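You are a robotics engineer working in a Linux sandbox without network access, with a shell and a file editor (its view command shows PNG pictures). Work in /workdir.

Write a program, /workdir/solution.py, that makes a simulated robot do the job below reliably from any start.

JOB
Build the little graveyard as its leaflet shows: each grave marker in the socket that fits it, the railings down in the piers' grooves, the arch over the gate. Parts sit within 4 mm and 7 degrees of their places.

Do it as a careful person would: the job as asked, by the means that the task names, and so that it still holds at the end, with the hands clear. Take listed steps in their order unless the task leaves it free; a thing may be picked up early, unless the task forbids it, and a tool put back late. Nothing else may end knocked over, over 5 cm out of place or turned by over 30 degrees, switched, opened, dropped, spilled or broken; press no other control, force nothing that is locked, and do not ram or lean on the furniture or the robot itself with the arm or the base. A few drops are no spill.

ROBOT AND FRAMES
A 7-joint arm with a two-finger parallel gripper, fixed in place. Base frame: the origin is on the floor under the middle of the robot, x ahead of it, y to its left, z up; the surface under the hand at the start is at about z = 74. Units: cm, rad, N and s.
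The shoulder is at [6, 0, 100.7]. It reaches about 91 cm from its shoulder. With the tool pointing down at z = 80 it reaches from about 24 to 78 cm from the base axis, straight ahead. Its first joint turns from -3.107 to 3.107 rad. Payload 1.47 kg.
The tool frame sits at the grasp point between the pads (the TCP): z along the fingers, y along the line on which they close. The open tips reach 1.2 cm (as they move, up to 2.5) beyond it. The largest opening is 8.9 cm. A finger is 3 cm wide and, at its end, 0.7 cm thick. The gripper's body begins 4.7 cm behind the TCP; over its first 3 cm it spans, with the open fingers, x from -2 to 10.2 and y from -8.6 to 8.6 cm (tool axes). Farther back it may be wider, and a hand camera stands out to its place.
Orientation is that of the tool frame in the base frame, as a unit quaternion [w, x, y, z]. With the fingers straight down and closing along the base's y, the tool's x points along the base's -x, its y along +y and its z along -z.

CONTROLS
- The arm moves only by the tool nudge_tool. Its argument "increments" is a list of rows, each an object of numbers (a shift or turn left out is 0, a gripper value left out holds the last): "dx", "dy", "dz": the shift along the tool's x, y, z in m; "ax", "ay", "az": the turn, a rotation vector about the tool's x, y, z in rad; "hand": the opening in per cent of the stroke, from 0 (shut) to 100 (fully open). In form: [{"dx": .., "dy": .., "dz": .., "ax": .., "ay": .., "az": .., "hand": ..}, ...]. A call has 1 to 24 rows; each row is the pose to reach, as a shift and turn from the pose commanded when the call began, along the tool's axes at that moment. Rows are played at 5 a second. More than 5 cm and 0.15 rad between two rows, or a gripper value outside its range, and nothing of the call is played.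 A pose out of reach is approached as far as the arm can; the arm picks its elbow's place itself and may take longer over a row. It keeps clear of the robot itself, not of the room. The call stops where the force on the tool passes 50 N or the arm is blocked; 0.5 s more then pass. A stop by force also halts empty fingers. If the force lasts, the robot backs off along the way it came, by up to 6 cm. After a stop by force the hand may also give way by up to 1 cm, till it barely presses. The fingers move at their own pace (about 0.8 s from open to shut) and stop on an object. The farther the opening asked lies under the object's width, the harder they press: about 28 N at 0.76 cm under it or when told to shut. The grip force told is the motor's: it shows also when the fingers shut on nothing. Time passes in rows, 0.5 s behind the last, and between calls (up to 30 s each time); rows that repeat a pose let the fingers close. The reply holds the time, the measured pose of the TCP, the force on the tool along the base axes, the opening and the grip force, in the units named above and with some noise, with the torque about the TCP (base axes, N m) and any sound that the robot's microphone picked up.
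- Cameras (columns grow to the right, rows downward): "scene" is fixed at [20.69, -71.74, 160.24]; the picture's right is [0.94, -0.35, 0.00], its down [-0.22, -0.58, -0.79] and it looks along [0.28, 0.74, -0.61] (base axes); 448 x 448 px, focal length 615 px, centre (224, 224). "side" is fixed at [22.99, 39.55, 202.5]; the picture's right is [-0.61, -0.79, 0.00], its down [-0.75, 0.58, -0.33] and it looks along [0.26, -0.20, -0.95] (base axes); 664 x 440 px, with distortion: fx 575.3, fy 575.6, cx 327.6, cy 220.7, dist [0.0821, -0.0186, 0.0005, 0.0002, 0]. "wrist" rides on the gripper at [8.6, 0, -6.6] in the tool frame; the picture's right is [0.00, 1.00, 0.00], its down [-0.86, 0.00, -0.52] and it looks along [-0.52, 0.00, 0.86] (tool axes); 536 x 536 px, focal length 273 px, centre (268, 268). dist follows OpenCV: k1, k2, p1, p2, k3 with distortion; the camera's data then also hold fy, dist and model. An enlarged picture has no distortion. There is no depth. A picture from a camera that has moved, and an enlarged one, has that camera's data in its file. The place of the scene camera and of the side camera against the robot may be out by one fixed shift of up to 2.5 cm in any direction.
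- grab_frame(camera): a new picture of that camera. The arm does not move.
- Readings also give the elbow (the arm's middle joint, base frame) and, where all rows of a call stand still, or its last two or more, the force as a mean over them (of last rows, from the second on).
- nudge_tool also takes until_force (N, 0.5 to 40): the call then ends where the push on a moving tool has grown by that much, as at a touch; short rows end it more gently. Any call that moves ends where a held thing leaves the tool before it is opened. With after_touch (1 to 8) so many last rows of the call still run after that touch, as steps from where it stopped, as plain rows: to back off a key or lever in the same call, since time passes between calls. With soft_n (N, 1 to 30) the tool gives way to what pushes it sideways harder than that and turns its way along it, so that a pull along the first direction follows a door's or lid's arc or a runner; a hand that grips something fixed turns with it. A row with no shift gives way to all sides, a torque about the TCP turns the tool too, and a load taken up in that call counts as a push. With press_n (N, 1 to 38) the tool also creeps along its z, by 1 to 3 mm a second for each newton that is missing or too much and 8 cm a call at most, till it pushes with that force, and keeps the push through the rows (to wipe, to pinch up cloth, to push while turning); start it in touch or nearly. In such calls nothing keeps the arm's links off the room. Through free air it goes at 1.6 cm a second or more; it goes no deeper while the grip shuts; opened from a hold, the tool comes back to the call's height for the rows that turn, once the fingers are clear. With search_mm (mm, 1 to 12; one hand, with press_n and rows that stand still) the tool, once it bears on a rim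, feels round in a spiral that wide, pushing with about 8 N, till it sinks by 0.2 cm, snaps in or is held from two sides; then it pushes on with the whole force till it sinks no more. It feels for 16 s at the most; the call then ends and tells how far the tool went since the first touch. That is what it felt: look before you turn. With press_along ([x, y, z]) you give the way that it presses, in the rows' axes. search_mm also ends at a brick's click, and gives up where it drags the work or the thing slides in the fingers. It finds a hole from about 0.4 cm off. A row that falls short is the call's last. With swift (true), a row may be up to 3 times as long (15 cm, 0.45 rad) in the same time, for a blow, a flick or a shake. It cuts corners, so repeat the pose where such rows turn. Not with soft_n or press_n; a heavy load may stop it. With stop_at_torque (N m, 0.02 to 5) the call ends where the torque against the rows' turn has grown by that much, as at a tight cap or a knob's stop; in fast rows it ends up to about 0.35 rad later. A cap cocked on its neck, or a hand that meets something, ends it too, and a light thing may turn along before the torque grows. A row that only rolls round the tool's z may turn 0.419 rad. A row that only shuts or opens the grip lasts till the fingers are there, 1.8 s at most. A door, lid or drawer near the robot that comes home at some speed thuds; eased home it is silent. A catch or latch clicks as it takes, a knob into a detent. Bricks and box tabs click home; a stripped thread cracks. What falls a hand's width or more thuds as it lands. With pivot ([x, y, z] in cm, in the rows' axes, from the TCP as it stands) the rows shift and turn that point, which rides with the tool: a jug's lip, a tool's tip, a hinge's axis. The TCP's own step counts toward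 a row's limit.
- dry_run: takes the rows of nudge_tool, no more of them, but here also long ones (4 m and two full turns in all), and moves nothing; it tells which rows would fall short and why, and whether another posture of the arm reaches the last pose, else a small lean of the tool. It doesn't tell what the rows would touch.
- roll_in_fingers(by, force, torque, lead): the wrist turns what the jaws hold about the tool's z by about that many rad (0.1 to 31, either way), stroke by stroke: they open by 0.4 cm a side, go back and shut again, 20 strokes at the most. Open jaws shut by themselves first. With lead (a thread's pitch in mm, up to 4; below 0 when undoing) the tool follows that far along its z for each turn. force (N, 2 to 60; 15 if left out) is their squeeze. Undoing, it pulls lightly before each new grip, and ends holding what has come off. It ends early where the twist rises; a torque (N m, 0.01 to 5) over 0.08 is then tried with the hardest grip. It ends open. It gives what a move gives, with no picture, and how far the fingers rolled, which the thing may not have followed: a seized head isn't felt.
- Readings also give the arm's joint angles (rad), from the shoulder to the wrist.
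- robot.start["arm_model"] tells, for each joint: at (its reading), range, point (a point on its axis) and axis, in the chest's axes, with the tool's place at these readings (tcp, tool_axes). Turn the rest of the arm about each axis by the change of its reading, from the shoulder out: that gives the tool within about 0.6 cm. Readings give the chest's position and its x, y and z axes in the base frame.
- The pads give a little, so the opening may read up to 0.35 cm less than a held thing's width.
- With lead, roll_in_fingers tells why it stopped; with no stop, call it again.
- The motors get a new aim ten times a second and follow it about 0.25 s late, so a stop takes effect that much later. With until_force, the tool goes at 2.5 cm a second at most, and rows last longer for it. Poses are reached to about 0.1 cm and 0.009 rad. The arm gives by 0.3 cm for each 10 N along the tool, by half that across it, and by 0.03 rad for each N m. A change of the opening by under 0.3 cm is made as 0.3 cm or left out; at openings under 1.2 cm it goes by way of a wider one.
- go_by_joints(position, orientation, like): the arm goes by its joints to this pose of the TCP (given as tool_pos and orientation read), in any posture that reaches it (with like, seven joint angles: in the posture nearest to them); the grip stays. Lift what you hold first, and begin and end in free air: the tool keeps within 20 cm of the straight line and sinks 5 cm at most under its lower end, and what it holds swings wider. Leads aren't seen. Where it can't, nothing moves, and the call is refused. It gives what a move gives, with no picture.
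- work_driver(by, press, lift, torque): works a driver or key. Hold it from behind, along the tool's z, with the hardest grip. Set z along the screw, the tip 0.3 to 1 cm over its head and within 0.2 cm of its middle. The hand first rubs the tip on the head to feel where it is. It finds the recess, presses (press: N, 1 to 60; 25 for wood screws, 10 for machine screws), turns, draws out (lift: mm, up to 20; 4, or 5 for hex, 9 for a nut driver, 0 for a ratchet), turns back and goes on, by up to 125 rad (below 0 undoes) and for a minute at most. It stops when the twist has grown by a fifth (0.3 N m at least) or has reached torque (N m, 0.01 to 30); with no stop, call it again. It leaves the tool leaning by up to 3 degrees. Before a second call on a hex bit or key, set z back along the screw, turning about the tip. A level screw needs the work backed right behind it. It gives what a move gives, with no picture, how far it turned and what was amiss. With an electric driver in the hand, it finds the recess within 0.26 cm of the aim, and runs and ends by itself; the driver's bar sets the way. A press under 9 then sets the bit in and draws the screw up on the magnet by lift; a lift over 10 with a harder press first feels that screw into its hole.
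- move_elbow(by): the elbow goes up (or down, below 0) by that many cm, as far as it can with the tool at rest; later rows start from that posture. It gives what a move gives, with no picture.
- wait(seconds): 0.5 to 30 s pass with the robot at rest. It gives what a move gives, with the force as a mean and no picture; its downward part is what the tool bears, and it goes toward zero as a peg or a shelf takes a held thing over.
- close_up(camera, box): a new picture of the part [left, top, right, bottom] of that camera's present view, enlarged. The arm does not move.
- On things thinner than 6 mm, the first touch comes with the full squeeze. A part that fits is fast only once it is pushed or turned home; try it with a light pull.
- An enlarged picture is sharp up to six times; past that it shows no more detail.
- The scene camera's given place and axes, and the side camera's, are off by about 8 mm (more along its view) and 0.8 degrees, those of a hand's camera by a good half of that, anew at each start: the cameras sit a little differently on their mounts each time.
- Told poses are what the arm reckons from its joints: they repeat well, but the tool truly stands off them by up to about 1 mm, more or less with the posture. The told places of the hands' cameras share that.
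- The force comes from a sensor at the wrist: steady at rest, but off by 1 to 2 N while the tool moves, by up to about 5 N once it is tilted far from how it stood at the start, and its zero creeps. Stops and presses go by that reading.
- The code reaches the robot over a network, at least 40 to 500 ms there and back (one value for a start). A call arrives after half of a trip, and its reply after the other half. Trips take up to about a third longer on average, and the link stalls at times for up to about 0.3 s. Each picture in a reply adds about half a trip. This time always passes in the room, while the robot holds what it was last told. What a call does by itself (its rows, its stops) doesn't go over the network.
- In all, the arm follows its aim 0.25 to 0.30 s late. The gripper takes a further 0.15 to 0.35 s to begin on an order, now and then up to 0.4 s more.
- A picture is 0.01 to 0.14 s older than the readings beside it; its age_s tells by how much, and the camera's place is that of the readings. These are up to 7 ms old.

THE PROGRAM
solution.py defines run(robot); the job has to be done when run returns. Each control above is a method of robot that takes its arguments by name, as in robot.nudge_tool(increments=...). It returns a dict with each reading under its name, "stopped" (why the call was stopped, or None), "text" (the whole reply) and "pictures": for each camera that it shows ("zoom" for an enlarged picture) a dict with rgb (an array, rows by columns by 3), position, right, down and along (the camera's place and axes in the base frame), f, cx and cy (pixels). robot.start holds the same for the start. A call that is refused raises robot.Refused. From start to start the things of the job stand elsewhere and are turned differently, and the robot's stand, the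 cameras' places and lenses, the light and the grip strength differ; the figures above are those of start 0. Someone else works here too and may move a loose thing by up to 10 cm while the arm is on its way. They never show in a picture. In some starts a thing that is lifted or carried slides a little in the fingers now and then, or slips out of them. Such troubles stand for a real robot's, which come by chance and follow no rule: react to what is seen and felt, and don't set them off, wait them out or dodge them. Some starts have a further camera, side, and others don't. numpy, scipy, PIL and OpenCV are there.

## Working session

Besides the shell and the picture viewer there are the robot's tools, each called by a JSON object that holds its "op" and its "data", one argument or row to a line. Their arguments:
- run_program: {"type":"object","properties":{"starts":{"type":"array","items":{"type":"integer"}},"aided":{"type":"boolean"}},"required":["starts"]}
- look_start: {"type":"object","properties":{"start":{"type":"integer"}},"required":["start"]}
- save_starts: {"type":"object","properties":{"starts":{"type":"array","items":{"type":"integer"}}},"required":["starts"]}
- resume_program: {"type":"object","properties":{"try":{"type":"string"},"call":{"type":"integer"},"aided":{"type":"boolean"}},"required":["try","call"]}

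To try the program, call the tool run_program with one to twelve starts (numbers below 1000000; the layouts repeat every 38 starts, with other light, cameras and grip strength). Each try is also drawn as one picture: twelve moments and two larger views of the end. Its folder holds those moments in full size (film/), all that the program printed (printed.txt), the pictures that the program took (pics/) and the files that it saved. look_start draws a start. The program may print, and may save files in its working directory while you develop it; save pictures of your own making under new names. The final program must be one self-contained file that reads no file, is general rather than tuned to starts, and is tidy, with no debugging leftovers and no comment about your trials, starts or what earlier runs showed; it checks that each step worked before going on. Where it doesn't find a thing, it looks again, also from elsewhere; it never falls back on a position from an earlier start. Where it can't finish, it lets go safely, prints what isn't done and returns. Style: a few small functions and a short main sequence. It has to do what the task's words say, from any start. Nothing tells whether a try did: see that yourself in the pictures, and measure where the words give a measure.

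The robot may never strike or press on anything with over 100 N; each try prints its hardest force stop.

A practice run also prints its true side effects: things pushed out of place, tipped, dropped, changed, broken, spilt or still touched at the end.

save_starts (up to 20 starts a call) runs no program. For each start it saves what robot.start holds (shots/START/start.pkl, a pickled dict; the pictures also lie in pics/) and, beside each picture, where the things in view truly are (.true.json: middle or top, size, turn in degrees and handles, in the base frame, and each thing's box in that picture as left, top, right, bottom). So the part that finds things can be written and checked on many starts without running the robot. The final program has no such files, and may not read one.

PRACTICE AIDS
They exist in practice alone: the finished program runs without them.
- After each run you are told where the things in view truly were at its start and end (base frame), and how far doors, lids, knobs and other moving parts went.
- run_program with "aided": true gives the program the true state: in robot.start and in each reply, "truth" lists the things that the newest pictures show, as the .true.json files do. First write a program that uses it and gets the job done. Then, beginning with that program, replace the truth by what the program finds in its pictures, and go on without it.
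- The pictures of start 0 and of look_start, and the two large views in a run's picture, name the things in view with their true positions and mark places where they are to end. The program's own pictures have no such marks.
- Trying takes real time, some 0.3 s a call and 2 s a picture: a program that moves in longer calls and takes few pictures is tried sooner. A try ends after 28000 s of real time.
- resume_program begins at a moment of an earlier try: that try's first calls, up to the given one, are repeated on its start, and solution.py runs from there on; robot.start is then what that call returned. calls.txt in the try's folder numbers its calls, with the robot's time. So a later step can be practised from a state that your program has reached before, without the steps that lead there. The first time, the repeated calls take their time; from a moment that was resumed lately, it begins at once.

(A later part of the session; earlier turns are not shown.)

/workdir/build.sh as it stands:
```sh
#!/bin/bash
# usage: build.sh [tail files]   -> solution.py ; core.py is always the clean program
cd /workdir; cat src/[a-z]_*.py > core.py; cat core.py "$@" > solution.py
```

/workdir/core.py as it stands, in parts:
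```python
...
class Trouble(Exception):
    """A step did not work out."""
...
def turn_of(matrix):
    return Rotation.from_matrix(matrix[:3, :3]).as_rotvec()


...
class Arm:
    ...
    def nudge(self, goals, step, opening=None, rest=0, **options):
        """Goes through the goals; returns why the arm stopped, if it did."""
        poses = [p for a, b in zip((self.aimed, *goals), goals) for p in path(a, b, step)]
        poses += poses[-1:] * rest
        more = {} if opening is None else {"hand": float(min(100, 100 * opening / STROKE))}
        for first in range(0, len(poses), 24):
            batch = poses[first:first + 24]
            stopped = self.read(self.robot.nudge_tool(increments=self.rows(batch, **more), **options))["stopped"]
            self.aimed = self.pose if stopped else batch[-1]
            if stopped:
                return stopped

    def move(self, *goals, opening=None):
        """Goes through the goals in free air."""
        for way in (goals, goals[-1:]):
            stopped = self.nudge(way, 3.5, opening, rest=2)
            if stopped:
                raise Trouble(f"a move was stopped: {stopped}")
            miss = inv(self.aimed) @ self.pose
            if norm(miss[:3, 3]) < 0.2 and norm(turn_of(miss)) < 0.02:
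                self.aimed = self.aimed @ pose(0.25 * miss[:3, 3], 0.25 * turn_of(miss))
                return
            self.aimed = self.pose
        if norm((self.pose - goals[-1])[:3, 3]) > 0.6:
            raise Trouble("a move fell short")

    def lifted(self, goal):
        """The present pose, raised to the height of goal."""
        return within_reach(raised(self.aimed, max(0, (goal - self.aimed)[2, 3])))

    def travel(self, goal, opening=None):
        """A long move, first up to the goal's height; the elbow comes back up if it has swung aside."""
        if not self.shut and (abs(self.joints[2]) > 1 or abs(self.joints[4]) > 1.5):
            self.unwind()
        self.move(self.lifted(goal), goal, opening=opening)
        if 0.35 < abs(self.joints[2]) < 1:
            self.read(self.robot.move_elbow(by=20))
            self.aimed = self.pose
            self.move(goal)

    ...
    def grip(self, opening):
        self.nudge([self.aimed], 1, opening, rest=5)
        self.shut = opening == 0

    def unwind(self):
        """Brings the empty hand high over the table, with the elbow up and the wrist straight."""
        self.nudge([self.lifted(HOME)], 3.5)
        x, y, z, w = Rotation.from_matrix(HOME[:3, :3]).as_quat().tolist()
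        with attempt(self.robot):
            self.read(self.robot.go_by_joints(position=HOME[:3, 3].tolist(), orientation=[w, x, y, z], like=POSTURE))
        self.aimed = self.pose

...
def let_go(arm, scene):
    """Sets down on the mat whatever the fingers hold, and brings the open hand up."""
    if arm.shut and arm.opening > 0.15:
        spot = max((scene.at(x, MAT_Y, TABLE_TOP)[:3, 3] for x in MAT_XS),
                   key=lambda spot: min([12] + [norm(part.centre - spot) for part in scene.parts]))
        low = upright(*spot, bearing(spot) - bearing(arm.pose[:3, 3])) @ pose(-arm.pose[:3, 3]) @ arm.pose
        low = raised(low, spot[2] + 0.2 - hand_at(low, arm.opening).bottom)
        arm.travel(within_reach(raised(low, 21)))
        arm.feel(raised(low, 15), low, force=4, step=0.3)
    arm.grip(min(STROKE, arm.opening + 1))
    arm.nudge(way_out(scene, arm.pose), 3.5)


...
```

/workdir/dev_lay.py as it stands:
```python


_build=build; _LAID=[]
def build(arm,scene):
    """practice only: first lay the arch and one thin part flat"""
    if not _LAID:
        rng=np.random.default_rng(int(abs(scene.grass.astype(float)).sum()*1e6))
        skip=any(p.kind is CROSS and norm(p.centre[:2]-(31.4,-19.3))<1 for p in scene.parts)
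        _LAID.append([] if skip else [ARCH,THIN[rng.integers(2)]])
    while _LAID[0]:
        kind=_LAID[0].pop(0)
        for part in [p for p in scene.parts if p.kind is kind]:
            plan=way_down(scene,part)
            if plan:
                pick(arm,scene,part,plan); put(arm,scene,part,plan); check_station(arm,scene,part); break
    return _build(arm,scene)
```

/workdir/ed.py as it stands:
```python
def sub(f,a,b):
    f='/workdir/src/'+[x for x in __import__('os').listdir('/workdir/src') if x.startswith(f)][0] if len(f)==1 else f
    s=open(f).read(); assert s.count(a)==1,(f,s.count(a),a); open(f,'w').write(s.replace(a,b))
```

{"op": "run_program", "data": {
  "starts": [118,53,54,55,56,57],
  "aided": true
}}

```text
start 118: the program ran to its end; ended at 1598 s after 648 calls; force stops 0; side effects: none; picture: runs/022_start118/film.png
truly, at the start (base frame, cm): short corner pier middle [51.3, 7.5, 79.0], turned -90.0 degrees; tall gate pier middle [60.8, 15.5, 80.3], turned 0.0 degrees; tall gate pier middle [60.3, -31.5, 80.3], turned -90.0 degrees; short corner pier middle [51.8, 15.0, 79.0], turned 0.0 degrees; fence railing middle [69.3, 8.5, 77.4], turned -90.0 degrees; fence railing middle [69.3, -3.5, 77.4], turned -90.0 degrees; graveyard gate middle [69.3, -14.5, 78.6], turned -90.0 degrees; gate arch middle [71.3, -22.2, 78.0], turned -26.0 degrees; round headstone middle [60.2, -36.4, 78.3], turned 156.0 degrees; pointed obelisk middle [72.9, -8.5, 79.8], turned 66.0 degrees; grave cross middle [31.4, -19.3, 78.1], turned 147.0 degrees; graveyard ground middle [55.8, -13.0, 76.2], turned -90.0 degrees; little graveyard board middle [61.8, -13.0, 75.0], turned -90.0 degrees
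truly, at the end (base frame, cm): short corner pier middle [50.7, -24.2, 79.6], turned -90.0 degrees; tall gate pier middle [50.7, -9.4, 81.0], turned -90.0 degrees; tall gate pier middle [50.7, -16.6, 81.0], turned -90.0 degrees; short corner pier middle [50.7, -1.8, 79.6], turned -90.0 degrees; fence railing middle [50.7, -5.5, 79.6], turned -90.0 degrees; fence railing middle [50.7, -20.4, 79.6], turned -90.0 degrees; graveyard gate middle [50.6, -13.0, 79.6], turned -90.0 degrees; gate arch middle [50.7, -13.0, 88.7], turned -90.0 degrees; round headstone middle [60.0, -5.2, 78.9], turned -90.0 degrees; pointed obelisk middle [60.0, -12.9, 80.4], turned 152.0 degrees; grave cross middle [60.1, -20.7, 79.6], turned -90.0 degrees; tea towel middle [54.8, -60.3, 76.0], its own corners [[54.2, -73.5, 74.1], [60.8, -62.1, 74.2], [49.1, -49.8, 74.1], [52.1, -68.7, 75.9]], 23% lying open; graveyard ground middle [55.8, -13.0, 76.2], turned -90.0 degrees; little graveyard board middle [61.8, -13.0, 75.0], turned -90.0 degrees; little graveyard leaflet middle [88.3, -19.1, 87.3], turned -90.0 degrees
S11/0; CRO; a move was stopped: stopped in row 13: the held thing left the tool; the commanded pose is now the measured on; S11/0; CRO(A t78 w1.0 d1.0); rim1.3; rim1.3; rim1.3; OBE; a move was stopped: stopped in row 7: the held thing left the tool; the commanded pose is now the measured one; S11/1; OBE(D t96 w1.95 d0.55); slide obelisk [ 0.2 -0.  -0.1] [ 0. -7. -0.]; HEA; rim1.4; rim1.4; rim1.4; rim1.4; rim1.5; OBE(A t96 w1.95 d0.35); slide obelisk [ 0.2  0.1 -0. ] [ 1.  1. -1.]; TAL; a move was stopped: stopped in row 19: the held thing left the tool; the commanded pose is now the measured on; S11/3; TAL; TAL; SHO; SHO; slide short pier [-0.  -0.   0.3] [ 0. -0. -0.]; RAI; RAI(A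 t8 w0.5 d1.0); GAT; slide gate [ 0.  -0.   0.4] [-0. -0.  0.]; ARC; S11/11 [813s]

start 53: the program ran to its end; ended at 1092 s after 450 calls; force stops 0; side effects: none; picture: runs/022_start53/film.png
truly, at the start (base frame, cm): short corner pier middle [51.3, 37.5, 79.0], turned -90.0 degrees; tall gate pier middle [60.8, 45.5, 80.3], turned 0.0 degrees; tall gate pier middle [60.3, -1.5, 80.3], turned -90.0 degrees; short corner pier middle [51.8, 45.0, 79.0], turned 0.0 degrees; fence railing middle [69.3, 38.5, 77.4], turned -90.0 degrees; fence railing middle [69.3, 26.5, 77.4], turned -90.0 degrees; graveyard gate middle [69.3, 15.5, 78.6], turned -90.0 degrees; gate arch middle [73.8, 0.8, 78.0], turned 123.0 degrees; round headstone middle [72.7, -9.8, 78.3], turned -105.0 degrees; pointed obelisk middle [62.7, 38.3, 79.8], turned -42.0 degrees; grave cross middle [40.7, 10.0, 78.1], turned -180.0 degrees; graveyard ground middle [55.8, 17.0, 76.2], turned -90.0 degrees; little graveyard board middle [61.8, 17.0, 75.0], turned -90.0 degrees
truly, at the end (base frame, cm): short corner pier middle [50.6, 5.9, 79.6], turned -90.0 degrees; tall gate pier middle [50.6, 20.6, 81.0], turned 90.0 degrees; tall gate pier middle [50.6, 13.4, 81.0], turned -90.0 degrees; short corner pier middle [50.6, 28.2, 79.6], turned 90.0 degrees; fence railing middle [50.6, 9.7, 79.6], turned -90.0 degrees; fence railing middle [50.6, 24.3, 79.6], turned -90.0 degrees; graveyard gate middle [50.7, 17.0, 79.6], turned 90.0 degrees; gate arch middle [50.6, 17.0, 88.7], turned -90.0 degrees; round headstone middle [60.0, 24.8, 78.9], turned -89.0 degrees; pointed obelisk middle [60.1, 17.0, 80.4], turned 30.0 degrees; grave cross middle [60.1, 9.2,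 79.6], turned 90.0 degrees; tea towel middle [54.8, -30.3, 76.0], its own corners [[54.1, -43.5, 74.1], [60.7, -32.1, 74.2], [49.1, -19.8, 74.1], [52.0, -38.7, 75.9]], 23% lying open; graveyard ground middle [55.8, 17.0, 76.2], turned -90.0 degrees; little graveyard board middle [61.8, 17.0, 75.0], turned -90.0 degrees
S11/0; GAT(D t0 w4.7 d0.17); CRO; OBE; rim1.5; HEA; rim1.4; TAL; TAL; SHO; SHO; RAI; RAI; GAT(B t90 w4.7 d0.17); GAT(B t0 w4.7 d1.0); GAT; ARC; S11/11 [563s]

start 54: the program ran to its end; ended at 1923 s after 696 calls; force stops 0; side effects: none; picture: runs/022_start54/film.png
truly, at the start (base frame, cm): short corner pier middle [51.3, 17.5, 79.0], turned -90.0 degrees; tall gate pier middle [60.8, 25.5, 80.3], turned 0.0 degrees; tall gate pier middle [60.3, -21.5, 80.3], turned -90.0 degrees; short corner pier middle [51.8, 25.0, 79.0], turned 0.0 degrees; fence railing middle [69.3, 18.5, 77.4], turned -90.0 degrees; fence railing middle [69.3, 6.5, 77.4], turned -90.0 degrees; graveyard gate middle [69.3, -4.5, 78.6], turned -90.0 degrees; gate arch middle [71.9, -12.7, 78.0], turned 143.0 degrees; round headstone middle [61.5, -26.3, 78.3], turned -34.0 degrees; pointed obelisk middle [74.1, 6.8, 79.8], turned 70.0 degrees; grave cross middle [49.0, -29.3, 79.0], turned -159.0 degrees; graveyard ground middle [55.8, -3.0, 76.2], turned -90.0 degrees; little graveyard board middle [61.8, -3.0, 75.0], turned -90.0 degrees; little graveyard leaflet middle [89.2, -1.8, 87.3], turned -92.0 degrees
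truly, at the end (base frame, cm): short corner pier middle [50.7, -14.2, 79.6], turned -90.0 degrees; tall gate pier middle [50.6, 0.6, 81.0], turned -90.0 degrees; tall gate pier middle [50.6, -6.6, 81.0], turned -90.0 degrees; short corner pier middle [50.6, 8.2, 79.6], turned -90.0 degrees; fence railing middle [50.7, 4.4, 79.6], turned -90.0 degrees; fence railing middle [50.7, -10.4, 79.6], turned -90.0 degrees; graveyard gate middle [50.6, -3.0, 79.6], turned -90.0 degrees; gate arch middle [50.6, -3.0, 88.7], turned 90.0 degrees; round headstone middle [60.0, 4.8, 78.9], turned 90.0 degrees; pointed obelisk middle [60.0, -3.0, 80.4], turned -90.0 degrees; grave cross middle [60.1, -10.8, 79.6], turned 90.0 degrees; tea towel middle [54.8, -50.3, 76.0], its own corners [[54.2, -63.5, 74.1], [60.8, -52.1, 74.2], [49.1, -39.8, 74.1], [52.1, -58.7, 75.9]], 23% lying open; graveyard ground middle [55.8, -3.0, 76.2], turned -90.0 degrees; little graveyard board middle [61.8, -3.0, 75.0], turned -90.0 degrees
S11/0; GAT(D t1 w4.7 d0.17); a move fell short; a move fell short; a move fell short; a move fell short; a move fell short; a move fell short; a move fell short; S11/0; CRO; OBE; slide obelisk [-0.  -0.   0.3] [-0. -0.  0.]; HEA; TAL; TAL; SHO; SHO; RAI; RAI; GAT(B t90 w4.7 d0.17); GAT; a move was stopped: stopped in row 8: the held thing left the tool; the commanded pose is now the measured one; S11/9; GAT(D t90 w4.7 d0.35); slide gate [ 0.  -0.1  0.2] [ 0. -0. -0.]; GAT(B t90 w4.7 d0.17); slide gate [-0.2 -0.   0.1] [-0.  4. -0.]; GAT; a move was stopped: stopped in row 8: the held thing left the tool; the commanded pose is now the measured one; S11/9; GAT(B t93 w4.7 d0.17); GAT; ARC; S11/11 [873s]

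start 55: the program ran to its end; ended at 1923 s after 779 calls; force stops 0; side effects: none; picture: runs/022_start55/film.png
truly, at the start (base frame, cm): short corner pier middle [51.3, 27.5, 79.0], turned -90.0 degrees; tall gate pier middle [60.8, 35.5, 80.3], turned 0.0 degrees; tall gate pier middle [60.3, -11.5, 80.3], turned -90.0 degrees; short corner pier middle [51.8, 35.0, 79.0], turned 0.0 degrees; fence railing middle [69.3, 28.5, 77.4], turned -90.0 degrees; fence railing middle [69.3, 16.5, 77.4], turned -90.0 degrees; graveyard gate middle [69.3, 5.5, 78.6], turned -90.0 degrees; gate arch middle [70.2, -0.9, 78.0], turned -173.0 degrees; round headstone middle [65.7, -20.5, 78.3], turned 20.0 degrees; pointed obelisk middle [72.9, 9.2, 79.8], turned -32.0 degrees; grave cross middle [37.5, 11.4, 78.1], turned 66.0 degrees; graveyard ground middle [55.8, 7.0, 76.2], turned -90.0 degrees
truly, at the end (base frame, cm): short corner pier middle [50.6, -4.2, 79.6], turned -90.0 degrees; tall gate pier middle [50.6, 10.6, 81.0], turned -91.0 degrees; tall gate pier middle [50.6, 3.4, 81.0], turned -90.0 degrees; short corner pier middle [50.7, 18.2, 79.6], turned -90.0 degrees; fence railing middle [50.7, 14.5, 79.6], turned -90.0 degrees; fence railing middle [50.7, -0.3, 79.6], turned 90.0 degrees; graveyard gate middle [50.7, 7.0, 79.6], turned -90.0 degrees; gate arch middle [50.6, 7.1, 88.7], turned 90.0 degrees; round headstone middle [60.1, 14.8, 78.9], turned -90.0 degrees; pointed obelisk middle [60.1, 7.0, 80.4], turned -150.0 degrees; grave cross middle [60.0, -0.8, 79.6], turned 90.0 degrees; tea towel middle [54.8, -40.3, 76.0], its own corners [[54.1, -53.5, 74.1], [60.7, -42.1, 74.2], [49.1, -29.8, 74.1], [52.1, -48.7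, 75.9]], 23% lying open; graveyard ground middle [55.8, 7.0, 76.2], turned -90.0 degrees; little graveyard board middle [61.8, 7.0, 75.0], turned -90.0 degrees
S11/0; ARC(D t0 w1.9 d0.55); rim1.1; GAT(D t0 w4.7 d0.17); a move fell short; a move fell short; a move fell short; a move fell short; S11/0; CRO; OBE; HEA; TAL; rim1.6; TAL; SHO; SHO; RAI; RAI; a move was stopped: stopped in row 7: the held thing left the tool; the commanded pose is now the measured one; S11/8; RAI(D t104 w6.5 d0.17); RAI(B t90 w6.5 d0.17); RAI; GAT(B t90 w4.7 d0.17); GAT; a move was stopped: stopped in row 7: the held thing left the tool; the commanded pose is now the measured one; S11/9; GAT(A t9 w0.5 d1.0); ARC(B t95 w1.9 d0.35); ARC; S11/11 [916s]

start 56: the program ran to its end; ended at 2089 s after 863 calls; force stops 0; side effects: none; picture: runs/022_start56/film.png
truly, at the start (base frame, cm): short corner pier middle [51.3, 17.5, 79.0], turned -90.0 degrees; tall gate pier middle [60.8, 25.5, 80.3], turned 0.0 degrees; tall gate pier middle [60.3, -21.5, 80.3], turned -90.0 degrees; short corner pier middle [51.8, 25.0, 79.0], turned 0.0 degrees; fence railing middle [69.3, 18.5, 77.4], turned -90.0 degrees; fence railing middle [69.3, 6.5, 77.4], turned -90.0 degrees; graveyard gate middle [69.3, -4.5, 78.6], turned -90.0 degrees; gate arch middle [71.3, -21.9, 78.0], turned 157.0 degrees; round headstone middle [61.8, -26.1, 78.3], turned 107.0 degrees; pointed obelisk middle [74.9, -2.5, 79.8], turned -154.0 degrees; grave cross middle [39.2, -17.7, 78.1], turned 44.0 degrees; graveyard ground middle [55.8, -3.0, 76.2], turned -90.0 degrees; little graveyard board middle [61.8, -3.0, 75.0], turned -90.0 degrees
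truly, at the end (base frame, cm): short corner pier middle [50.6, -14.2, 79.6], turned -90.0 degrees; tall gate pier middle [50.6, 0.6, 81.0], turned -90.0 degrees; tall gate pier middle [50.6, -6.6, 81.0], turned -90.0 degrees; short corner pier middle [50.6, 8.2, 79.6], turned -90.0 degrees; fence railing middle [50.6, -10.4, 79.6], turned 90.0 degrees; fence railing middle [50.6, 4.5, 79.6], turned -90.0 degrees; graveyard gate middle [50.7, -3.0, 79.6], turned 90.0 degrees; gate arch middle [50.6, -3.0, 88.7], turned -90.0 degrees; round headstone middle [60.0, 4.8, 78.9], turned 90.0 degrees; pointed obelisk middle [60.1, -3.0, 80.4], turned -150.0 degrees; grave cross middle [60.0, -10.8, 79.6], turned 91.0 degrees; tea towel middle [54.8, -50.3, 76.0], its own corners [[54.2, -63.5, 74.1], [60.8, -52.1, 74.2], [49.1, -39.8, 74.1], [52.1, -58.7, 75.9]], 23% lying open; graveyard ground middle [55.8, -3.0, 76.2], turned -90.0 degrees; little graveyard board middle [61.8, -3.0, 75.0], turned -90.0 degrees
S11/0; ARC(D t0 w1.9 d0.55); rim1.2; GAT(D t0 w4.7 d0.17); a move fell short; a move fell short; a move fell short; a move fell short; a move fell short; a move fell short; a move fell short; a move fell short; a move fell short; a move fell short; a move fell short; S11/0; CRO; OBE; HEA; TAL; TAL; SHO; SHO; slide short pier [ 0.  -0.   0.2] [-0. -0.  0.]; RAI; a move was stopped: stopped in row 6: the held thing left the tool; the commanded pose is now the measured one; S11/7; RAI; RAI; GAT(B t90 w4.7 d0.17); GAT(A t8 w0.5 d1.0); a move was stopped: stopped in row 11: the held thing left the tool; the commanded pose is now the measured on; S11/9; GAT(D t90 w6.25 d0.2); a move was stopped: stopped in row 14: the held thing left the tool; the commanded pose is now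 the measured on; S11/9; GAT(B t90 w4.7 d0.17); GAT; ARC(B t94 w1.9 d0.35); a move fell short; S11/10; ARC(B t95 w1.9 d0.35); ARC; S11/11 [990s]

start 57: the program ran to its end; ended at 1079 s after 418 calls; force stops 0; side effects: none; picture: runs/022_start57/film.png
truly, at the start (base frame, cm): short corner pier middle [56.3, 12.5, 79.0], turned -90.0 degrees; tall gate pier middle [65.8, 20.5, 80.3], turned 0.0 degrees; tall gate pier middle [65.3, -26.5, 80.3], turned -90.0 degrees; short corner pier middle [56.8, 20.0, 79.0], turned 0.0 degrees; fence railing middle [74.3, 13.5, 77.4], turned -90.0 degrees; fence railing middle [74.3, 1.5, 77.4], turned -90.0 degrees; graveyard gate middle [74.3, -9.5, 78.6], turned -90.0 degrees; gate arch middle [77.7, -1.9, 78.0], turned 96.0 degrees; round headstone middle [72.2, -31.4, 78.3], turned 103.0 degrees; pointed obelisk middle [65.3, 11.5, 79.8], turned -60.0 degrees; grave cross middle [43.2, -34.7, 75.6], turned 140.0 degrees; graveyard ground middle [60.8, -8.0, 76.2], turned -90.0 degrees; little graveyard board middle [66.8, -8.0, 75.0], turned -90.0 degrees
truly, at the end (base frame, cm): short corner pier middle [55.7, -19.2, 79.6], turned -90.0 degrees; tall gate pier middle [55.7, -4.4, 81.0], turned -90.0 degrees; tall gate pier middle [55.6, -11.6, 81.0], turned -90.0 degrees; short corner pier middle [55.6, 3.2, 79.6], turned -90.0 degrees; fence railing middle [55.7, -0.5, 79.6], turned -90.0 degrees; fence railing middle [55.6, -15.4, 79.6], turned -90.0 degrees; graveyard gate middle [55.6, -8.0, 79.6], turned -90.0 degrees; gate arch middle [55.7, -8.0, 88.7], turned -90.0 degrees; round headstone middle [65.0, -0.2, 78.9], turned 90.0 degrees; pointed obelisk middle [65.1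, -8.0, 80.4], turned -90.0 degrees; grave cross middle [65.1, -15.8, 79.6], turned -91.0 degrees; tea towel middle [59.8, -55.3, 76.0], its own corners [[59.1, -68.6, 74.1], [65.7, -57.1, 74.2], [54.1, -44.8, 74.1], [57.0, -63.8, 75.9]], 23% lying open; graveyard ground middle [60.8, -8.0, 76.2], turned -90.0 degrees; little graveyard board middle [66.8, -8.0, 75.0], turned -90.0 degrees
S11/0; RAI(D t1 w6.5 d0.17); OBE; CRO(A t77 w1.0 d1.0); rim1.4; HEA; TAL; slide tall pier [-0.  -0.1 -0.1] [-0. -0.  0.]; rim1.4; TAL; SHO; SHO; RAI; RAI(B t90 w6.5 d0.17); RAI; GAT; rim1.1; ARC; S11/11 [494s]
```

```bash
cd /workdir; ./build.sh; grep -n -A34 "== gate D" runs/022_start56/log.txt | head -60 | cut -c1-215; echo; grep -n -A14 "== arch B" runs/022_start56/log.txt | head -18 | cut -c1-215
```

```text
118:== gate D [69.2 -4.4 78.8] tilt 0 w 4.7 d 0.17 tip 0.0 pick lean 60 roll -0.1 cam 0.9 put lean 30 roll -1.2 cam -0.5 goal [37.7  7.  74.3] call 125 [231s]
119-  t333 c127 travel op 6.1 uf None -> [59.76 -4.41 90.66] err [-0.    0.05 -0.01] rot 0.2 F [ 0.2  1.2 -0.3] w 6.12 q3567 [-2.1  0.2 -0.8 -0.5]  
120-   fit p41 confirm gate share 0.97 d [0.05 0.02 0.01] [-0.1  0.3 -0. ] at [69.28 -4.39 76.11] | true-est [ 0.03 -0.12 -0.17] tilt 0 est 0.0 yaw -0
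121-   fit p41 confirm gate share 0.97 d [-0.   -0.03  0.01] [-0.1  0.3 -0. ] at [69.28 -4.39 76.11] | true-est [ 0.03 -0.12 -0.17] tilt 0 est 0.0 yaw -0
122-  t335 c129 pick op None uf None -> [59.76 -4.44 90.67] err [-0.07 -0.01 -0.  ] rot 0.3 F [ 0.2  1.3 -0.6] w 6.12 q3567 [-2.1  0.2 -0.8 -0.5]  
123-  t342 c131 pick op None uf 6.0 -> [66.69 -4.39 80.81] err [-0.07  0.   -0.03] rot 0.2 F [ 0.   0.6 -0.1] w 6.12 q3567 [-2.4  0.1 -0.9 -0.7]  
124-   fit p42 confirm gate share 0.96 d [-0.01 -0.05  0.01] [-0.   0.1 -0.3] at [69.26 -4.43 76.12] | true-est [ 0.04 -0.07 -0.18] tilt 0 est 0.1 yaw -0
125-   fit p42 confirm gate share 0.96 d [-0.01  0.    0.01] [-0.   0.1 -0.3] at [69.26 -4.43 76.12] | true-est [ 0.04 -0.07 -0.18] tilt 0 est 0.1 yaw -0
126-  t344 c133 pick op None uf None -> [66.78 -4.39 80.82] err [ 0.02  0.04 -0.03] rot 0.3 F [-0.1  1.  -0.3] w 6.12 q3567 [-2.4  0.2 -0.9 -0.7]  
127-  t346 c134 deepen op None uf 3 -> [66.78 -4.4  80.56] err [0.02 0.02 0.09] rot 0.2 F [ 0.   1.  -0.1] w 6.12 q3567 [-2.4  0.2 -0.9 -0.7]  
128-  t348 c135 deepen op None uf None -> [66.79 -4.41 80.74] err [ 0.01 -0.01  0.02] rot 0.0 F [ 0.2  1.  -0.2] w 6.12 q3567 [-2.4  0.2 -0.9 -0.7]  
129-  t350 c136 pick op 0 uf None -> [66.8  -4.41 80.75] err [ 0.02 -0.01  0.02] rot 0.0 F [ 0.   0.9 -0.2] w 4.68 q3567 [-2.4  0.2 -0.9 -0.7]  
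130-  t353 c137 pick op None uf None -> [66.78 -4.38 93.93] err [-0.    0.02 -0.03] rot 0.0 F [ 0.   1.1 -0.6] w 4.68 q3567 [-2.2  0.3 -0.6 -0.6]  
131-  t360 c139 travel op None uf None -> [39.62 10.53 91.22] err [ 1.87 -1.13  0.18] rot 10.3 F [0.8 0.2 0. ] w 4.68 q3567 [-1.7  2.  -1.7 -3.1]  
132-  t361 c140 travel op None uf None -> [39.42 10.68 91.06] err [ 1.67 -0.98  0.02] rot 9.8 F [0.4 0.2 0.1] w 4.68 q3567 [-1.7  2.  -1.7 -3.1]  
133-PRINT a move fell short
134-  t362 c141 travel op None uf None -> [39.28 10.71 91.41] err [ 1.54  3.69 -6.93] rot 5.2 F [1. 0. 0.] w 4.68 q3567 [-1.7  2.1 -1.7 -3.1]  
135-  t363 c142 travel op None uf None -> [39.   10.26 92.12] err [ 1.26  3.24 -6.22] rot 4.5 F [0.9 0.6 0. ] w 4.68 q3567 [-1.7  2.1 -1.7 -3.1]  
136-PRINT a move fell short
137-  t364 c143 travel op None uf None -> [38.88 10.27 92.39] err [ 1.14  3.25 -5.97] rot 4.8 F [0.6 0.3 0. ] w 4.68 q3567 [-1.7  2.1 -1.7 -3.1]  
138-  t365 c144 travel op None uf None -> [38.57  9.8  93.29] err [ 0.83  2.78 -5.07] rot 3.8 F [ 0.9  0.3 -0.3] w 4.68 q3567 [-1.6  2.1 -1.7 -3.1]  
139-PRINT a move fell short
140-  t366 c145 travel op None uf None -> [38.43  9.84 93.59] err [ 0.69  2.82 -4.79] rot 4.3 F [0.9 0.2 0. ] w 4.68 q3567 [-1.6  2.1 -1.7 -3.1]  
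141-  t367 c146 travel op None uf None -> [38.17  9.35 94.3 ] err [ 0.43  2.33 -4.08] rot 3.3 F [ 0.9  0.1 -0.2] w 4.68 q3567 [-1.6  2.1 -1.7 -3.1]  
142-PRINT a move fell short
143-  t368 c147 travel op None uf None -> [38.11  9.37 94.58] err [ 0.37  2.35 -3.82] rot 3.8 F [ 1.3  0.1 -0.3] w 4.68 q3567 [-1.6  2.1 -1.7 -3.1]  
144-  t368 c148 travel op None uf None -> [37.94  9.12 94.96] err [ 0.2   2.1  -3.44] rot 3.4 F [ 1.1  0.1 -0.3] w 4.68 q3567 [-1.6  2.1 -1.7 -3.1]  
145-PRINT a move fell short
146-  t369 c149 travel op None uf None -> [37.9   9.12 95.22] err [ 0.16  2.1  -3.21] rot 3.2 F [ 0.4  0.  -0.2] w 4.68 q3567 [-1.6  2.2 -1.7 -3.1]  
147-  t370 c150 travel op None uf None -> [37.7   8.87 95.51] err [-0.04  1.85 -2.92] rot 2.7 F [ 0.8  0.3 -0.2] w 4.68 q3567 [-1.6  2.2 -1.7 -3.1]  
148-PRINT a move fell short
149-  t371 c151 travel op None uf None -> [37.62  8.95 95.74] err [-0.12  1.93 -2.71] rot 3.2 F [ 0.7  0.2 -0.3] w 4.68 q3567 [-1.6  2.2 -1.7 -3.1]  
150-  t372 c152 travel op None uf None -> [37.57  8.69 95.98] err [-0.17  1.67 -2.47] rot 2.7 F [ 0.7  0.1 -0.6] w 4.68 q3567 [-1.6  2.2 -1.7 -3.1]  
151-PRINT a move fell short
152-  t373 c153 travel op None uf None -> [37.51  8.7  96.27] err [-0.23  1.68 -2.18] rot 3.0 F [ 0.9  0.5 -0.5] w 4.68 q3567 [-1.6  2.2 -1.7 -3.1]  
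--
718:== gate D [65.1 26.2 75.1] tilt 90 w 6.25 d 0.2 tip 0.0 pick lean 0 roll 0.4 cam -0.0 put lean 0 roll 0.3 cam 0.0 goal [37.7  7.  74.3] call 614 [738s]
719-  t1462 c616 travel op 7.65 uf None -> [65.16 26.77 90.76] err [ 0.09 -0.15  0.12] rot 0.4 F [-0.5  0.3 -0.3] w 7.64 q3567 [ 0.5 -0.3  1.3  0.6]  
720-  t1463 c617 travel op 7.65 uf None -> [65.04 26.91 90.6 ] err [-0.03 -0.01 -0.04] rot 0.2 F [-0.4  0.2 -0.1] w 7.64 q3567 [ 0.5 -0.3  1.2  0.6]  
721-  t1465 c619 travel op None uf None -> [65.06 27.02 90.61] err [-0.01  0.1  -0.03] rot 0.2 F [-1.1  0.6  0.1] w 7.64 q3567 [ 0.3 -0.2  1.2  0.5]  
722-   fit p169 confirm gate share 0.94 d [-0.02  0.05  0.01] [-0.   0.1  0. ] at [65.14 23.57 75.15] | true-est [ 0.04 -0.22 -0.04] tilt 90 est 90.1 yaw 0
723-   fit p169 confirm gate share 0.94 d [-0.02 -0.    0.01] [-0.   0.1  0. ] at [65.14 23.57 75.15] | true-est [ 0.04 -0.22 -0.04] tilt 90 est 90.1 yaw 0
724-  t1467 c621 pick op None uf None -> [65.06 27.02 90.62] err [-0.    0.05 -0.02] rot 0.2 F [-0.9  0.4  0.2] w 7.64 q3567 [ 0.3 -0.2  1.2  0.5]  
725-  t1475 c623 pick op None uf 6.0 -> [65.08 27.   76.98] err [0.03 0.04 0.01] rot 0.2 F [-0.6  0.4  0.1] w 7.64 q3567 [ 0.3 -0.3  0.9  0.5]  
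726-   fit p170 confirm gate share 0.90 d [ 0.03  0.01 -0.03] [ 0.1 -0.  -0.1] at [65.16 23.58 75.11] | true-est [ 0.01 -0.23 -0.01] tilt 90 est 90.0 yaw 0
727-   fit p170 confirm gate share 0.90 d [-0.02  0.01 -0.03] [ 0.1 -0.  -0.1] at [65.16 23.58 75.11] | true-est [ 0.01 -0.23 -0.01] tilt 90 est 90.0 yaw 0
728-  t1476 c625 pick op None uf None -> [65.09 26.99 77.  ] err [0.02 0.03 0.06] rot 0.2 F [-0.7  0.3  0.4] w 7.64 q3567 [ 0.3 -0.3  0.9  0.5]  
729-  t1480 c626 deepen op None uf 3 -> [65.15 26.99 76.54] err [0.07 0.02 0.21] rot 0.2 F [-0.8  0.5  1.1] w 7.68 q3567 [ 0.3 -0.3  0.9  0.5] TOUCH 
730-  t1481 c627 deepen op None uf None -> [65.14 26.98 76.93] err [-0.01 -0.01 -0.02] rot 0.1 F [-0.8  0.8  0.2] w 7.64 q3567 [ 0.3 -0.3  0.9  0.5]  
731-  t1484 c628 pick op 0 uf None -> [65.16 26.96 77.06] err [ 0.01 -0.03  0.11] rot 0.3 F [-0.7  0.   2.5] w 5.60 q3567 [ 0.3 -0.3  0.9  0.5]  
732-  t1487 c629 pick op None uf None -> [65.1  26.97 90.66] err [-0.05 -0.02  0.02] rot 0.3 F [-0.7  0.6 -0.1] w 5.60 q3567 [ 0.3 -0.2  1.2  0.5]  
733-  t1490 c630 travel op None uf None -> [37.65 10.44 90.52] err [-0.13  0.05 -0.12] rot 0.2 F [-0.9  1.   0.2] w 4.52 q3567 [0.3 0.1 0.9 0.2] stopped in row 14: the held thing left the tool; the commanded pose is
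734-PRINT a move was stopped: stopped in row 14: the held thing left the tool; the commanded pose is now the measured one
735-  t1492 c631 travel op None uf None -> [37.75  7.02 97.62] err [0.01 0.   0.06] rot 0.3 F [-0.8  0.8  0. ] w 0.00 q3567 [0.2 0.1 1.2 0.2]  
736-  t1509 c634 let_go op None uf 4 -> [37.77  6.98 76.53] err [ 0.03 -0.04 -0.03] rot 0.3 F [-0.6  0.6  0.1] w 0.00 q3567 [0.2 0.  0.4 0.3]  
737-  t1511 c635 let_go op 1.0 uf None -> [37.77  6.98 76.53] err [ 0.03 -0.04 -0.03] rot 0.4 F [-0.4  0.6  0.4] w 1.00 q3567 [0.2 0.  0.4 0.3]  
738-  t1514 c636 run op None uf None -> [37.73  6.96 90.64] err [-0.05 -0.   -0.01] rot 0.1 F [-0.6  0.6 -0.3] w 1.00 q3567 [0.2 0.1 0.9 0.2]  
739-== survey call 636 [754s]
740-  t1521 c638 travel op 8.9 uf None -> [56.24 27.34 98.36] err [-0.01  0.   -0.06] rot 0.2 F [-0.7  0.5  0.1] w 8.88 q3567 [ 0.3 -0.1  1.3 -1.3]  
741-  t1526 c640 travel op 8.9 uf None -> [67.78 21.15 98.43] err [-0.02 -0.02  0.01] rot 0.1 F [-0.8  0.7 -0.1] w 8.88 q3567 [ 0.  -0.   1.4  0. ]  

856:== arch B [37.6 -5.7 74.8] tilt 94 w 1.9 d 0.35 tip 0.0 pick lean 58 roll -0.6 cam 0.8 put lean 61 roll -1.0 cam -0.3 goal [37.7  7.  74. ] call 733 [870s]
857-  t1769 c734 travel op 3.3 uf None -> [ 33.22 -10.06  90.83] err [-0.   -0.01 -0.  ] rot 0.1 F [-0.7  1.4 -0.3] w 3.28 q3567 [-0.6  0.9  0.8 -2. ]  
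858-  t1771 c736 travel op None uf None -> [33.31 -9.99 90.82] err [ 0.09  0.06 -0.01] rot 0.1 F [-0.6  1.3  0. ] w 3.28 q3567 [-0.2  1.1  1.1 -2.2]  
859-   fit p201 confirm arch share 0.94 d [ 0.02  0.02 -0.  ] [-0.1 -0.1 -0.1] at [38.11 -2.58 75.06] | true-est [ 0.06  0.02 -0.01] tilt 95 est 94.4 yaw -1
860-   fit p201 confirm arch share 0.94 d [-0.03  0.02 -0.  ] [-0.1 -0.1 -0.1] at [38.11 -2.58 75.06] | true-est [ 0.06  0.02 -0.01] tilt 95 est 94.4 yaw -1
861-  t1773 c738 pick op None uf None -> [33.31 -9.99 90.82] err [ 0.08  0.03 -0.01] rot 0.2 F [-0.9  1.3  0. ] w 3.28 q3567 [-0.2  1.1  1.1 -2.2]  
862-  t1782 c740 pick op None uf 6.0 -> [38.8  -6.86 76.81] err [-0.01  0.02 -0.1 ] rot 0.2 F [-0.7  1.1  0. ] w 3.28 q3567 [-0.1  1.8  1.  -2.9]  
863-   fit p202 confirm arch share 0.93 d [-0.03 -0.   -0.01] [-0. -0. -0.] at [38.09 -2.58 75.05] | true-est [ 0.09  0.03 -0.01] tilt 95 est 94.4 yaw -0
864-   fit p202 confirm arch share 0.93 d [-0.   -0.   -0.01] [-0.  -0.  -0.1] at [38.09 -2.58 75.05] | true-est [ 0.09  0.03 -0.01] tilt 95 est 94.4 yaw -0
865-  t1784 c742 pick op None uf None -> [38.79 -6.88 76.82] err [ 0.01  0.   -0.08] rot 0.3 F [-0.8  1.4 -0.1] w 3.28 q3567 [-0.1  1.8  1.  -2.9]  
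866-  t1786 c743 deepen op None uf 3 -> [38.73 -6.86 76.7 ] err [-0.05  0.02  0.1 ] rot 0.2 F [-0.6  1.3  0.6] w 3.28 q3567 [-0.1  1.9  1.  -2.9] TOUCH 
867-  t1787 c744 deepen op None uf None -> [38.73 -6.86 76.7 ] err [ 0.    0.   -0.07] rot 0.0 F [-0.6  1.1  0.7] w 3.28 q3567 [-0.1  1.9  1.  -2.9]  
868-  t1789 c745 pick op 0 uf None -> [38.7  -6.87 76.81] err [-0.03 -0.01  0.06] rot 0.0 F [-0.1  1.4  0.6] w 1.72 q3567 [-0.1  1.8  1.  -2.9]  
869-  t1793 c746 pick op None uf None -> [38.82 -6.86 90.9 ] err [0.09 0.   0.01] rot 0.0 F [-0.9  1.3 -0.1] w 1.72 q3567 [-0.1  1.4  0.9 -2.2]  
870-  t1794 c747 travel op None uf None -> [38.84 -4.39 92.12] err [ -0.15 -13.45  -0.  ] rot 80.5 F [-0.2  1.7 -0.4] w 1.68 q3567 [ 0.1  1.5  0.6 -2.1]  
--
911:== arch B [36.3  7.4 74.8] tilt 95 w 1.9 d 0.35 tip 0.0 pick lean 57 roll -0.6 cam 0.8 put lean 62 roll 1.4 cam -0.3 goal [ 37.8 -13.   74. ] call 789 [925s]
912-  t1918 c790 travel op 3.3 uf None -> [34.    1.86 90.9 ] err [-0.02 -0.09  0.05] rot 0.4 F [-1.1  0.7  0.2] w 3.31 q3567 [-1.1  0.   0.6 -1.4]  
```

```bash
cd /workdir; grep -n -A26 "== gate D" runs/022_start55/log.txt | head -27 | cut -c1-215 | tail -16; grep -h "q3567" runs/022*/log.txt | awk '{for(i=1;i<=NF;i++) if($i=="rot" && $(i+1)>3 && $0 !~ /TOUCH|stopped/) print}' | cut -c1-150 | awk '{print $3}' | sort | uniq -c
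```

```text
130-  t361 c137 pick op 0 uf None -> [66.76  5.43 80.63] err [-0.04 -0.01 -0.02] rot 0.1 F [2.6 2.1 0.5] w 4.67 q3567 [ 2.4 -0.1 -0.9  0.7]  
131-  t364 c138 pick op None uf None -> [66.76  5.43 93.79] err [-0.04 -0.01 -0.03] rot 0.1 F [2.6 2.2 0.1] w 4.67 q3567 [ 2.2 -0.2 -0.6  0.5]  
132-  t371 c140 travel op None uf None -> [43.46  2.95 91.37] err [5.73 0.51 0.41] rot 25.5 F [ 0.7  0.5 -0.2] w 4.67 q3567 [ 1.5 -1.7 -1.7  3.1]  
133-  t372 c141 travel op None uf None -> [43.18  2.86 91.28] err [5.45 0.42 0.32] rot 24.7 F [ 0.6  0.4 -0.3] w 4.67 q3567 [ 1.5 -1.8 -1.7  3.1]  
134-PRINT a move fell short
135-  t373 c142 travel op None uf None -> [43.13  2.79 91.73] err [ 5.33  5.8  -6.93] rot 9.9 F [ 0.8  1.2 -0.5] w 4.67 q3567 [ 1.5 -1.8 -1.7  3.1]  
136-  t374 c143 travel op None uf None -> [39.85 -0.76 95.64] err [ 2.05  2.25 -3.02] rot 4.9 F [ 0.7  0.5 -0.2] w 4.67 q3567 [ 1.3 -1.9 -1.7  3.1]  
137-PRINT a move fell short
138-  t375 c144 travel op None uf None -> [39.81 -0.81 95.9 ] err [ 2.01  2.2  -2.78] rot 4.2 F [ 0.6  0.7 -0.4] w 4.67 q3567 [ 1.3 -1.9 -1.7  3.1]  
139-  t376 c145 travel op None uf None -> [38.71 -1.99 97.16] err [ 0.91  1.02 -1.52] rot 2.8 F [ 0.4  0.7 -0.5] w 4.67 q3567 [ 1.2 -2.  -1.7  3.1]  
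140-PRINT a move fell short
141-  t377 c146 travel op None uf None -> [38.58 -2.01 97.44] err [ 0.78  1.   -1.26] rot 1.9 F [ 0.6  0.7 -0.4] w 4.67 q3567 [ 1.2 -2.  -1.7  3.1]  
142-  t378 c147 travel op None uf None -> [38.16 -2.63 97.97] err [ 0.36  0.38 -0.73] rot 0.9 F [ 0.6  0.7 -0.3] w 4.67 q3567 [ 1.2 -2.  -1.7  3.1]  
143-PRINT a move fell short
144-  t379 c148 travel op None uf None -> [38.12 -2.69 98.25] err [ 0.32  0.32 -0.45] rot 0.9 F [ 0.6  0.8 -0.4] w 4.67 q3567 [ 1.2 -2.  -1.7  3.1]  
145-  t381 c149 travel op None uf None -> [37.62 -3.05 98.55] err [-0.18 -0.04 -0.15] rot 0.6 F [ 0.6  0.5 -0.4] w 4.67 q3567 [ 1.2 -2.  -1.7  3.1]  
     29 travel
```

```bash
cd /workdir; python3 - <<'EOF'
from ed import sub
sub('e','''    def move(self, *goals, opening=None):
        """Goes through the goals in free air."""
''','''    def reach(self, *goals, opening=None):
        """Goes through the goals in free air; tells whether the tool got to the last."""
''')
sub('e','''                return
            self.aimed = self.pose
        if norm((self.pose - goals[-1])[:3, 3]) > 0.6:
            raise Trouble("a move fell short")
''','''                return True
            self.aimed = self.pose
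        miss = inv(goals[-1]) @ self.pose
        return norm(miss[:3, 3]) < 0.6 and norm(turn_of(miss)) < 0.1

    def move(self, *goals, opening=None):
        if not self.reach(*goals, opening=opening):
            raise Trouble("a move fell short")
''')
sub('e','''        """A long move, first up to the goal's height; the elbow comes back up if it has swung aside."""
        if not self.shut and (abs(self.joints[2]) > 1 or abs(self.joints[4]) > 1.5):
            self.unwind()
        self.move(self.lifted(goal), goal, opening=opening)
''','''        """A long move, first up to the goal's height. The arm unwinds if it is twisted or does not get there."""
        twisted = abs(self.joints[2]) > (1.5 if self.shut else 1) or (abs(self.joints[4]) > 1.5 and not self.shut)
        if twisted or not self.reach(self.lifted(goal), goal, opening=opening):
            self.unwind()
            self.move(goal, opening=opening)
''')
sub('e','"""Brings the empty hand high','"""Brings the hand high')
sub('h','''    if arm.shut and arm.opening > 0.15:
''','''    if arm.shut:
        arm.grip(0)
    if arm.shut and arm.opening > 0.15:
''')
EOF
./build.sh; grep -n -A70 "== headstone" runs/022_start118/log.txt | grep -v "lower op None uf 5" | cut -c1-190 | head -64
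```

```text
332:== headstone A [ 60.2 -36.4  78.3] tilt 0 w 3.6 d 1.0 tip 0.0 pick lean 0 roll 1.4 cam -0.0 put lean 0 roll -0.1 cam 0.0 goal [60.  -5.2 77.1] call 315 [477s]
333-  t832 c317 travel op 5.0 uf None -> [ 60.21 -36.4   90.62] err [0.03 0.04 0.03] rot 0.3 F [-0.3  0.1  0. ] w 4.97 q3567 [-0.6  0.4  1.3  1.2]  
334-  t835 c319 travel op None uf None -> [ 60.18 -36.39  90.54] err [ 0.    0.05 -0.05] rot 0.3 F [-0.4 -0.2  0. ] w 4.97 q3567 [-0.4  0.3  1.2  1.2]  
335-   fit p104 confirm headstone share 0.88 d [ 0.03 -0.   -0.  ] [ 0.  -0.1 -0.6] at [ 60.23 -36.42  76.46] | true-est [-0.02  0.02  0.04] tilt 0 est 0.3 yaw 0
336-   fit p104 confirm headstone share 0.87 d [-0.02 -0.01 -0.  ] [ 0.  -0.1  0.8] at [ 60.23 -36.42  76.46] | true-est [-0.02  0.02  0.04] tilt 0 est 0.3 yaw 0
337-  t837 c321 pick op None uf None -> [ 60.19 -36.48  90.59] err [-0.01 -0.03 -0.01] rot 0.3 F [-0.3  0.2  0.2] w 4.97 q3567 [-0.4  0.3  1.2  1.2]  
338-  t842 c322 pick op None uf 6.0 -> [ 60.18 -36.42  80.7 ] err [-0.04  0.01  0.01] rot 0.3 F [-0.2 -0.4  0.5] w 5.00 q3567 [-0.4  0.4  1.   1.2]  
339-   fit p105 confirm headstone share 0.87 d [-0.04  0.03  0.02] [0.  0.1 0.4] at [ 60.19 -36.39  76.48] | true-est [ 0.02 -0.    0.02] tilt 0 est 0.3 yaw -0
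340-   fit p105 confirm headstone share 0.87 d [-0.02 -0.02  0.02] [0.  0.1 0.4] at [ 60.19 -36.39  76.48] | true-est [ 0.02 -0.    0.02] tilt 0 est 0.3 yaw -0
341-  t844 c324 pick op None uf None -> [ 60.19 -36.34  80.7 ] err [ 0.01  0.07 -0.01] rot 0.1 F [-0.6 -0.4  0.3] w 4.97 q3567 [-0.4  0.3  1.   1.2]  
342-  t847 c325 pick op 0 uf None -> [ 60.18 -36.35  80.71] err [-0.    0.04  0.  ] rot 0.1 F [-0.6 -0.3  0.2] w 3.60 q3567 [-0.4  0.3  1.   1.2]  
343-  t850 c326 pick op None uf None -> [ 60.15 -36.41  93.9 ] err [-0.03 -0.02 -0.01] rot 0.1 F [-0.3 -0.2 -0.4] w 3.60 q3567 [-0.4  0.3  1.3  1.3]  
344-  t857 c328 travel op None uf None -> [60.02 -5.2  93.86] err [ 0.    0.02 -0.05] rot 0.4 F [-0.5 -0.3 -0.2] w 3.60 q3567 [-0.1  0.   1.1 -0.1]  
345-   fit p106 sight headstone share 0.90 d [ 0.03 -0.01  0.05] [-0.1 -0.1  0. ] at [60.07 -5.19 89.58] | true-est [ 0.04 -0.01  0.12] tilt 0 est 0.2 yaw 0
346-   fit p106 sight headstone share 0.90 d [ 0.03 -0.01  0.  ] [-0.1 -0.1  0. ] at [60.07 -5.19 89.58] | true-est [ 0.04 -0.01  0.12] tilt 0 est 0.2 yaw 0
347-   slide [ 0.04 -0.01  0.05] [-0.1 -0.1  0. ] | true-est [ 0.04 -0.01  0.12] tilt 0 est 0.2 yaw 0
349-   lower to 2.00 got 2.03
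350-   fit p107 sight headstone share 0.90 d [ 0.02 -0.   -0.01] [-0.  -0.1  0.1] at [60.09 -5.24 79.13] | true-est [ 0.02  0.04 -0.03] tilt 0 est 0.1 yaw 0
351-   fit p107 sight headstone share 0.90 d [ 0.02 -0.   -0.01] [-0.  -0.1  0.1] at [60.09 -5.24 79.13] | true-est [ 0.02  0.04 -0.03] tilt 0 est 0.1 yaw 0
352-   slide [ 0.02 -0.   -0.01] [-0.  -0.1  0.1] | true-est [ 0.02  0.04 -0.03] tilt 0 est 0.1 yaw 0
353-   fit p107 aim site share 0.98 d [-0.    0.03 -0.  ] [0. 0. 0.] at [ 55.84 -13.01  77.09] 
355-   lower to 1.90 got 1.90
356-  t868 c333 lower op None uf 12 -> [59.93 -5.2  82.7 ] err [-0.06  0.03  0.65] rot 0.3 F [-0.6  0.  -0.6] w 3.60 q3567 [-0.   0.   0.8 -0.1] TOUCH 
357-   lower to 0.70 got 1.35
359-   lower to 2.00 got 2.07
360-   fit p108 sight headstone share 0.90 d [ 0.01 -0.   -0.01] [-0.  -0.1 -0. ] at [60.09 -5.2  79.16] | true-est [0.01 0.   0.04] tilt 0 est 0.1 yaw -0
361-   fit p108 sight headstone share 0.90 d [ 0.01 -0.   -0.01] [-0.  -0.1 -0. ] at [60.09 -5.2  79.16] | true-est [0.01 0.   0.04] tilt 0 est 0.1 yaw -0
362-   slide [ 0.01 -0.   -0.01] [-0.  -0.1 -0. ] | true-est [0.01 0.   0.04] tilt 0 est 0.1 yaw -0
363-   fit p108 aim site share 0.96 d [-0.  0.  0.] [-0. -0.  0.] at [ 55.81 -13.01  77.09] 
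365-   lower to 1.90 got 1.93
366-  t874 c337 lower op None uf 12 -> [59.99 -5.23 82.79] err [0.04 0.   0.75] rot 0.3 F [-1.6  0.3  0.5] w 3.60 q3567 [-0.   0.   0.8 -0.1] TOUCH 
367-   lower to 0.70 got 1.45
369-   lower to 2.00 got 1.98
370-   fit p109 sight headstone share 0.88 d [ 0.01 -0.   -0.  ] [-0.  -0.1  0. ] at [60.   -5.22 79.07] | true-est [0.01 0.02 0.03] tilt 1 est 0.3 yaw -0
371-   fit p109 sight headstone share 0.88 d [ 0.01 -0.   -0.  ] [-0.  -0.1  0. ] at [60.   -5.22 79.07] | true-est [0.01 0.02 0.03] tilt 1 est 0.3 yaw -0
372-   slide [ 0.01 -0.   -0.  ] [-0.  -0.1  0. ] | true-est [0.01 0.02 0.03] tilt 1 est 0.3 yaw -0
373-   fit p109 aim site share 0.95 d [-0.01 -0.02  0.01] [-0.  0.  0.] at [ 55.79 -13.    77.09] 
375-   lower to 1.90 got 1.96
376-  t881 c341 lower op None uf 12 -> [59.92 -5.24 82.71] err [-0.08 -0.02  0.67] rot 0.4 F [-1.  -0.2 -0.4] w 3.60 q3567 [-0.   0.   0.8 -0.1] TOUCH 
377-   lower to 0.70 got 1.37
379-   lower to 2.00 got 2.02
380-   fit p110 sight headstone share 0.88 d [ 0. -0. -0.] [-0.  -0.1  0. ] at [60.12 -5.27 79.11] | true-est [-0.01  0.06 -0.01] tilt 1 est 0.4 yaw 0
381-   fit p110 sight headstone share 0.88 d [ 0. -0. -0.] [-0.  -0.1  0. ] at [60.12 -5.27 79.11] | true-est [-0.01  0.06 -0.01] tilt 1 est 0.4 yaw 0
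382-   slide [ 0.01 -0.   -0.  ] [-0.  -0.1  0. ] | true-est [-0.01  0.06 -0.01] tilt 1 est 0.4 yaw 0
383-   fit p110 aim site share 0.97 d [ 0.03  0.05 -0.  ] [ 0. -0. -0.] at [ 55.86 -13.04  77.09] 
385-   lower to 1.90 got 1.98
386-  t888 c345 lower op None uf 12 -> [59.91 -5.24 82.74] err [0.01 0.02 0.71] rot 0.6 F [-0.8  0.  -0.6] w 3.60 q3567 [-0.1  0.   0.8 -0.1] TOUCH 
387-   lower to 0.70 got 1.41
389-   lower to 2.00 got 2.00
390-   fit p111 sight headstone share 0.87 d [ 0.  0. -0.] [ 0. -0. -0.] at [60.13 -5.22 79.08] | true-est [0.07 0.03 0.02] tilt 1 est 0.2 yaw -0
391-   fit p111 sight headstone share 0.87 d [ 0.  0. -0.] [ 0. -0. -0.] at [60.13 -5.22 79.08] | true-est [0.07 0.03 0.02] tilt 1 est 0.2 yaw -0
392-   slide [ 0.  0. -0.] [ 0. -0. -0.] | true-est [0.07 0.03 0.02] tilt 1 est 0.2 yaw -0
393-   fit p111 aim site share 0.96 d [ 0.04  0.   -0.  ] [ 0. -0.  0.] at [ 55.81 -13.05  77.08] 
395-   lower to 1.90 got 1.89
396-  t894 c349 lower op None uf 12 -> [60.24 -5.29 82.87] err [ 0.15 -0.02  0.84] rot 0.2 F [-0.1 -0.1  0.3] w 3.60 q3567 [-0.   0.   0.8 -0.1] TOUCH 
397-   lower to 0.70 got 1.54
399-   lower to 2.00 got 2.02
400-   fit p112 sight headstone share 0.89 d [ 0. -0. -0.] [ 0. -0.  0.] at [59.91 -5.27 79.1 ] | true-est [-0.01  0.08 -0.  ] tilt 1 est 0.1 yaw -0
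401-   fit p112 sight headstone share 0.89 d [ 0. -0. -0.] [ 0. -0.  0.] at [59.91 -5.27 79.1 ] | true-est [-0.01  0.08 -0.  ] tilt 1 est 0.1 yaw -0
402-   slide [ 0. -0. -0.] [ 0. -0.  0.] | true-est [-0.01  0.08 -0.  ] tilt 1 est 0.1 yaw -0
```

```bash
cd /workdir; grep -c "does not go in" runs/01[678]*/log.txt runs/022*/log.txt | grep -v ":0"; ./build.sh dev_log.py dev_lay.py
```

```text
runs/016_start36/log.txt:2
```

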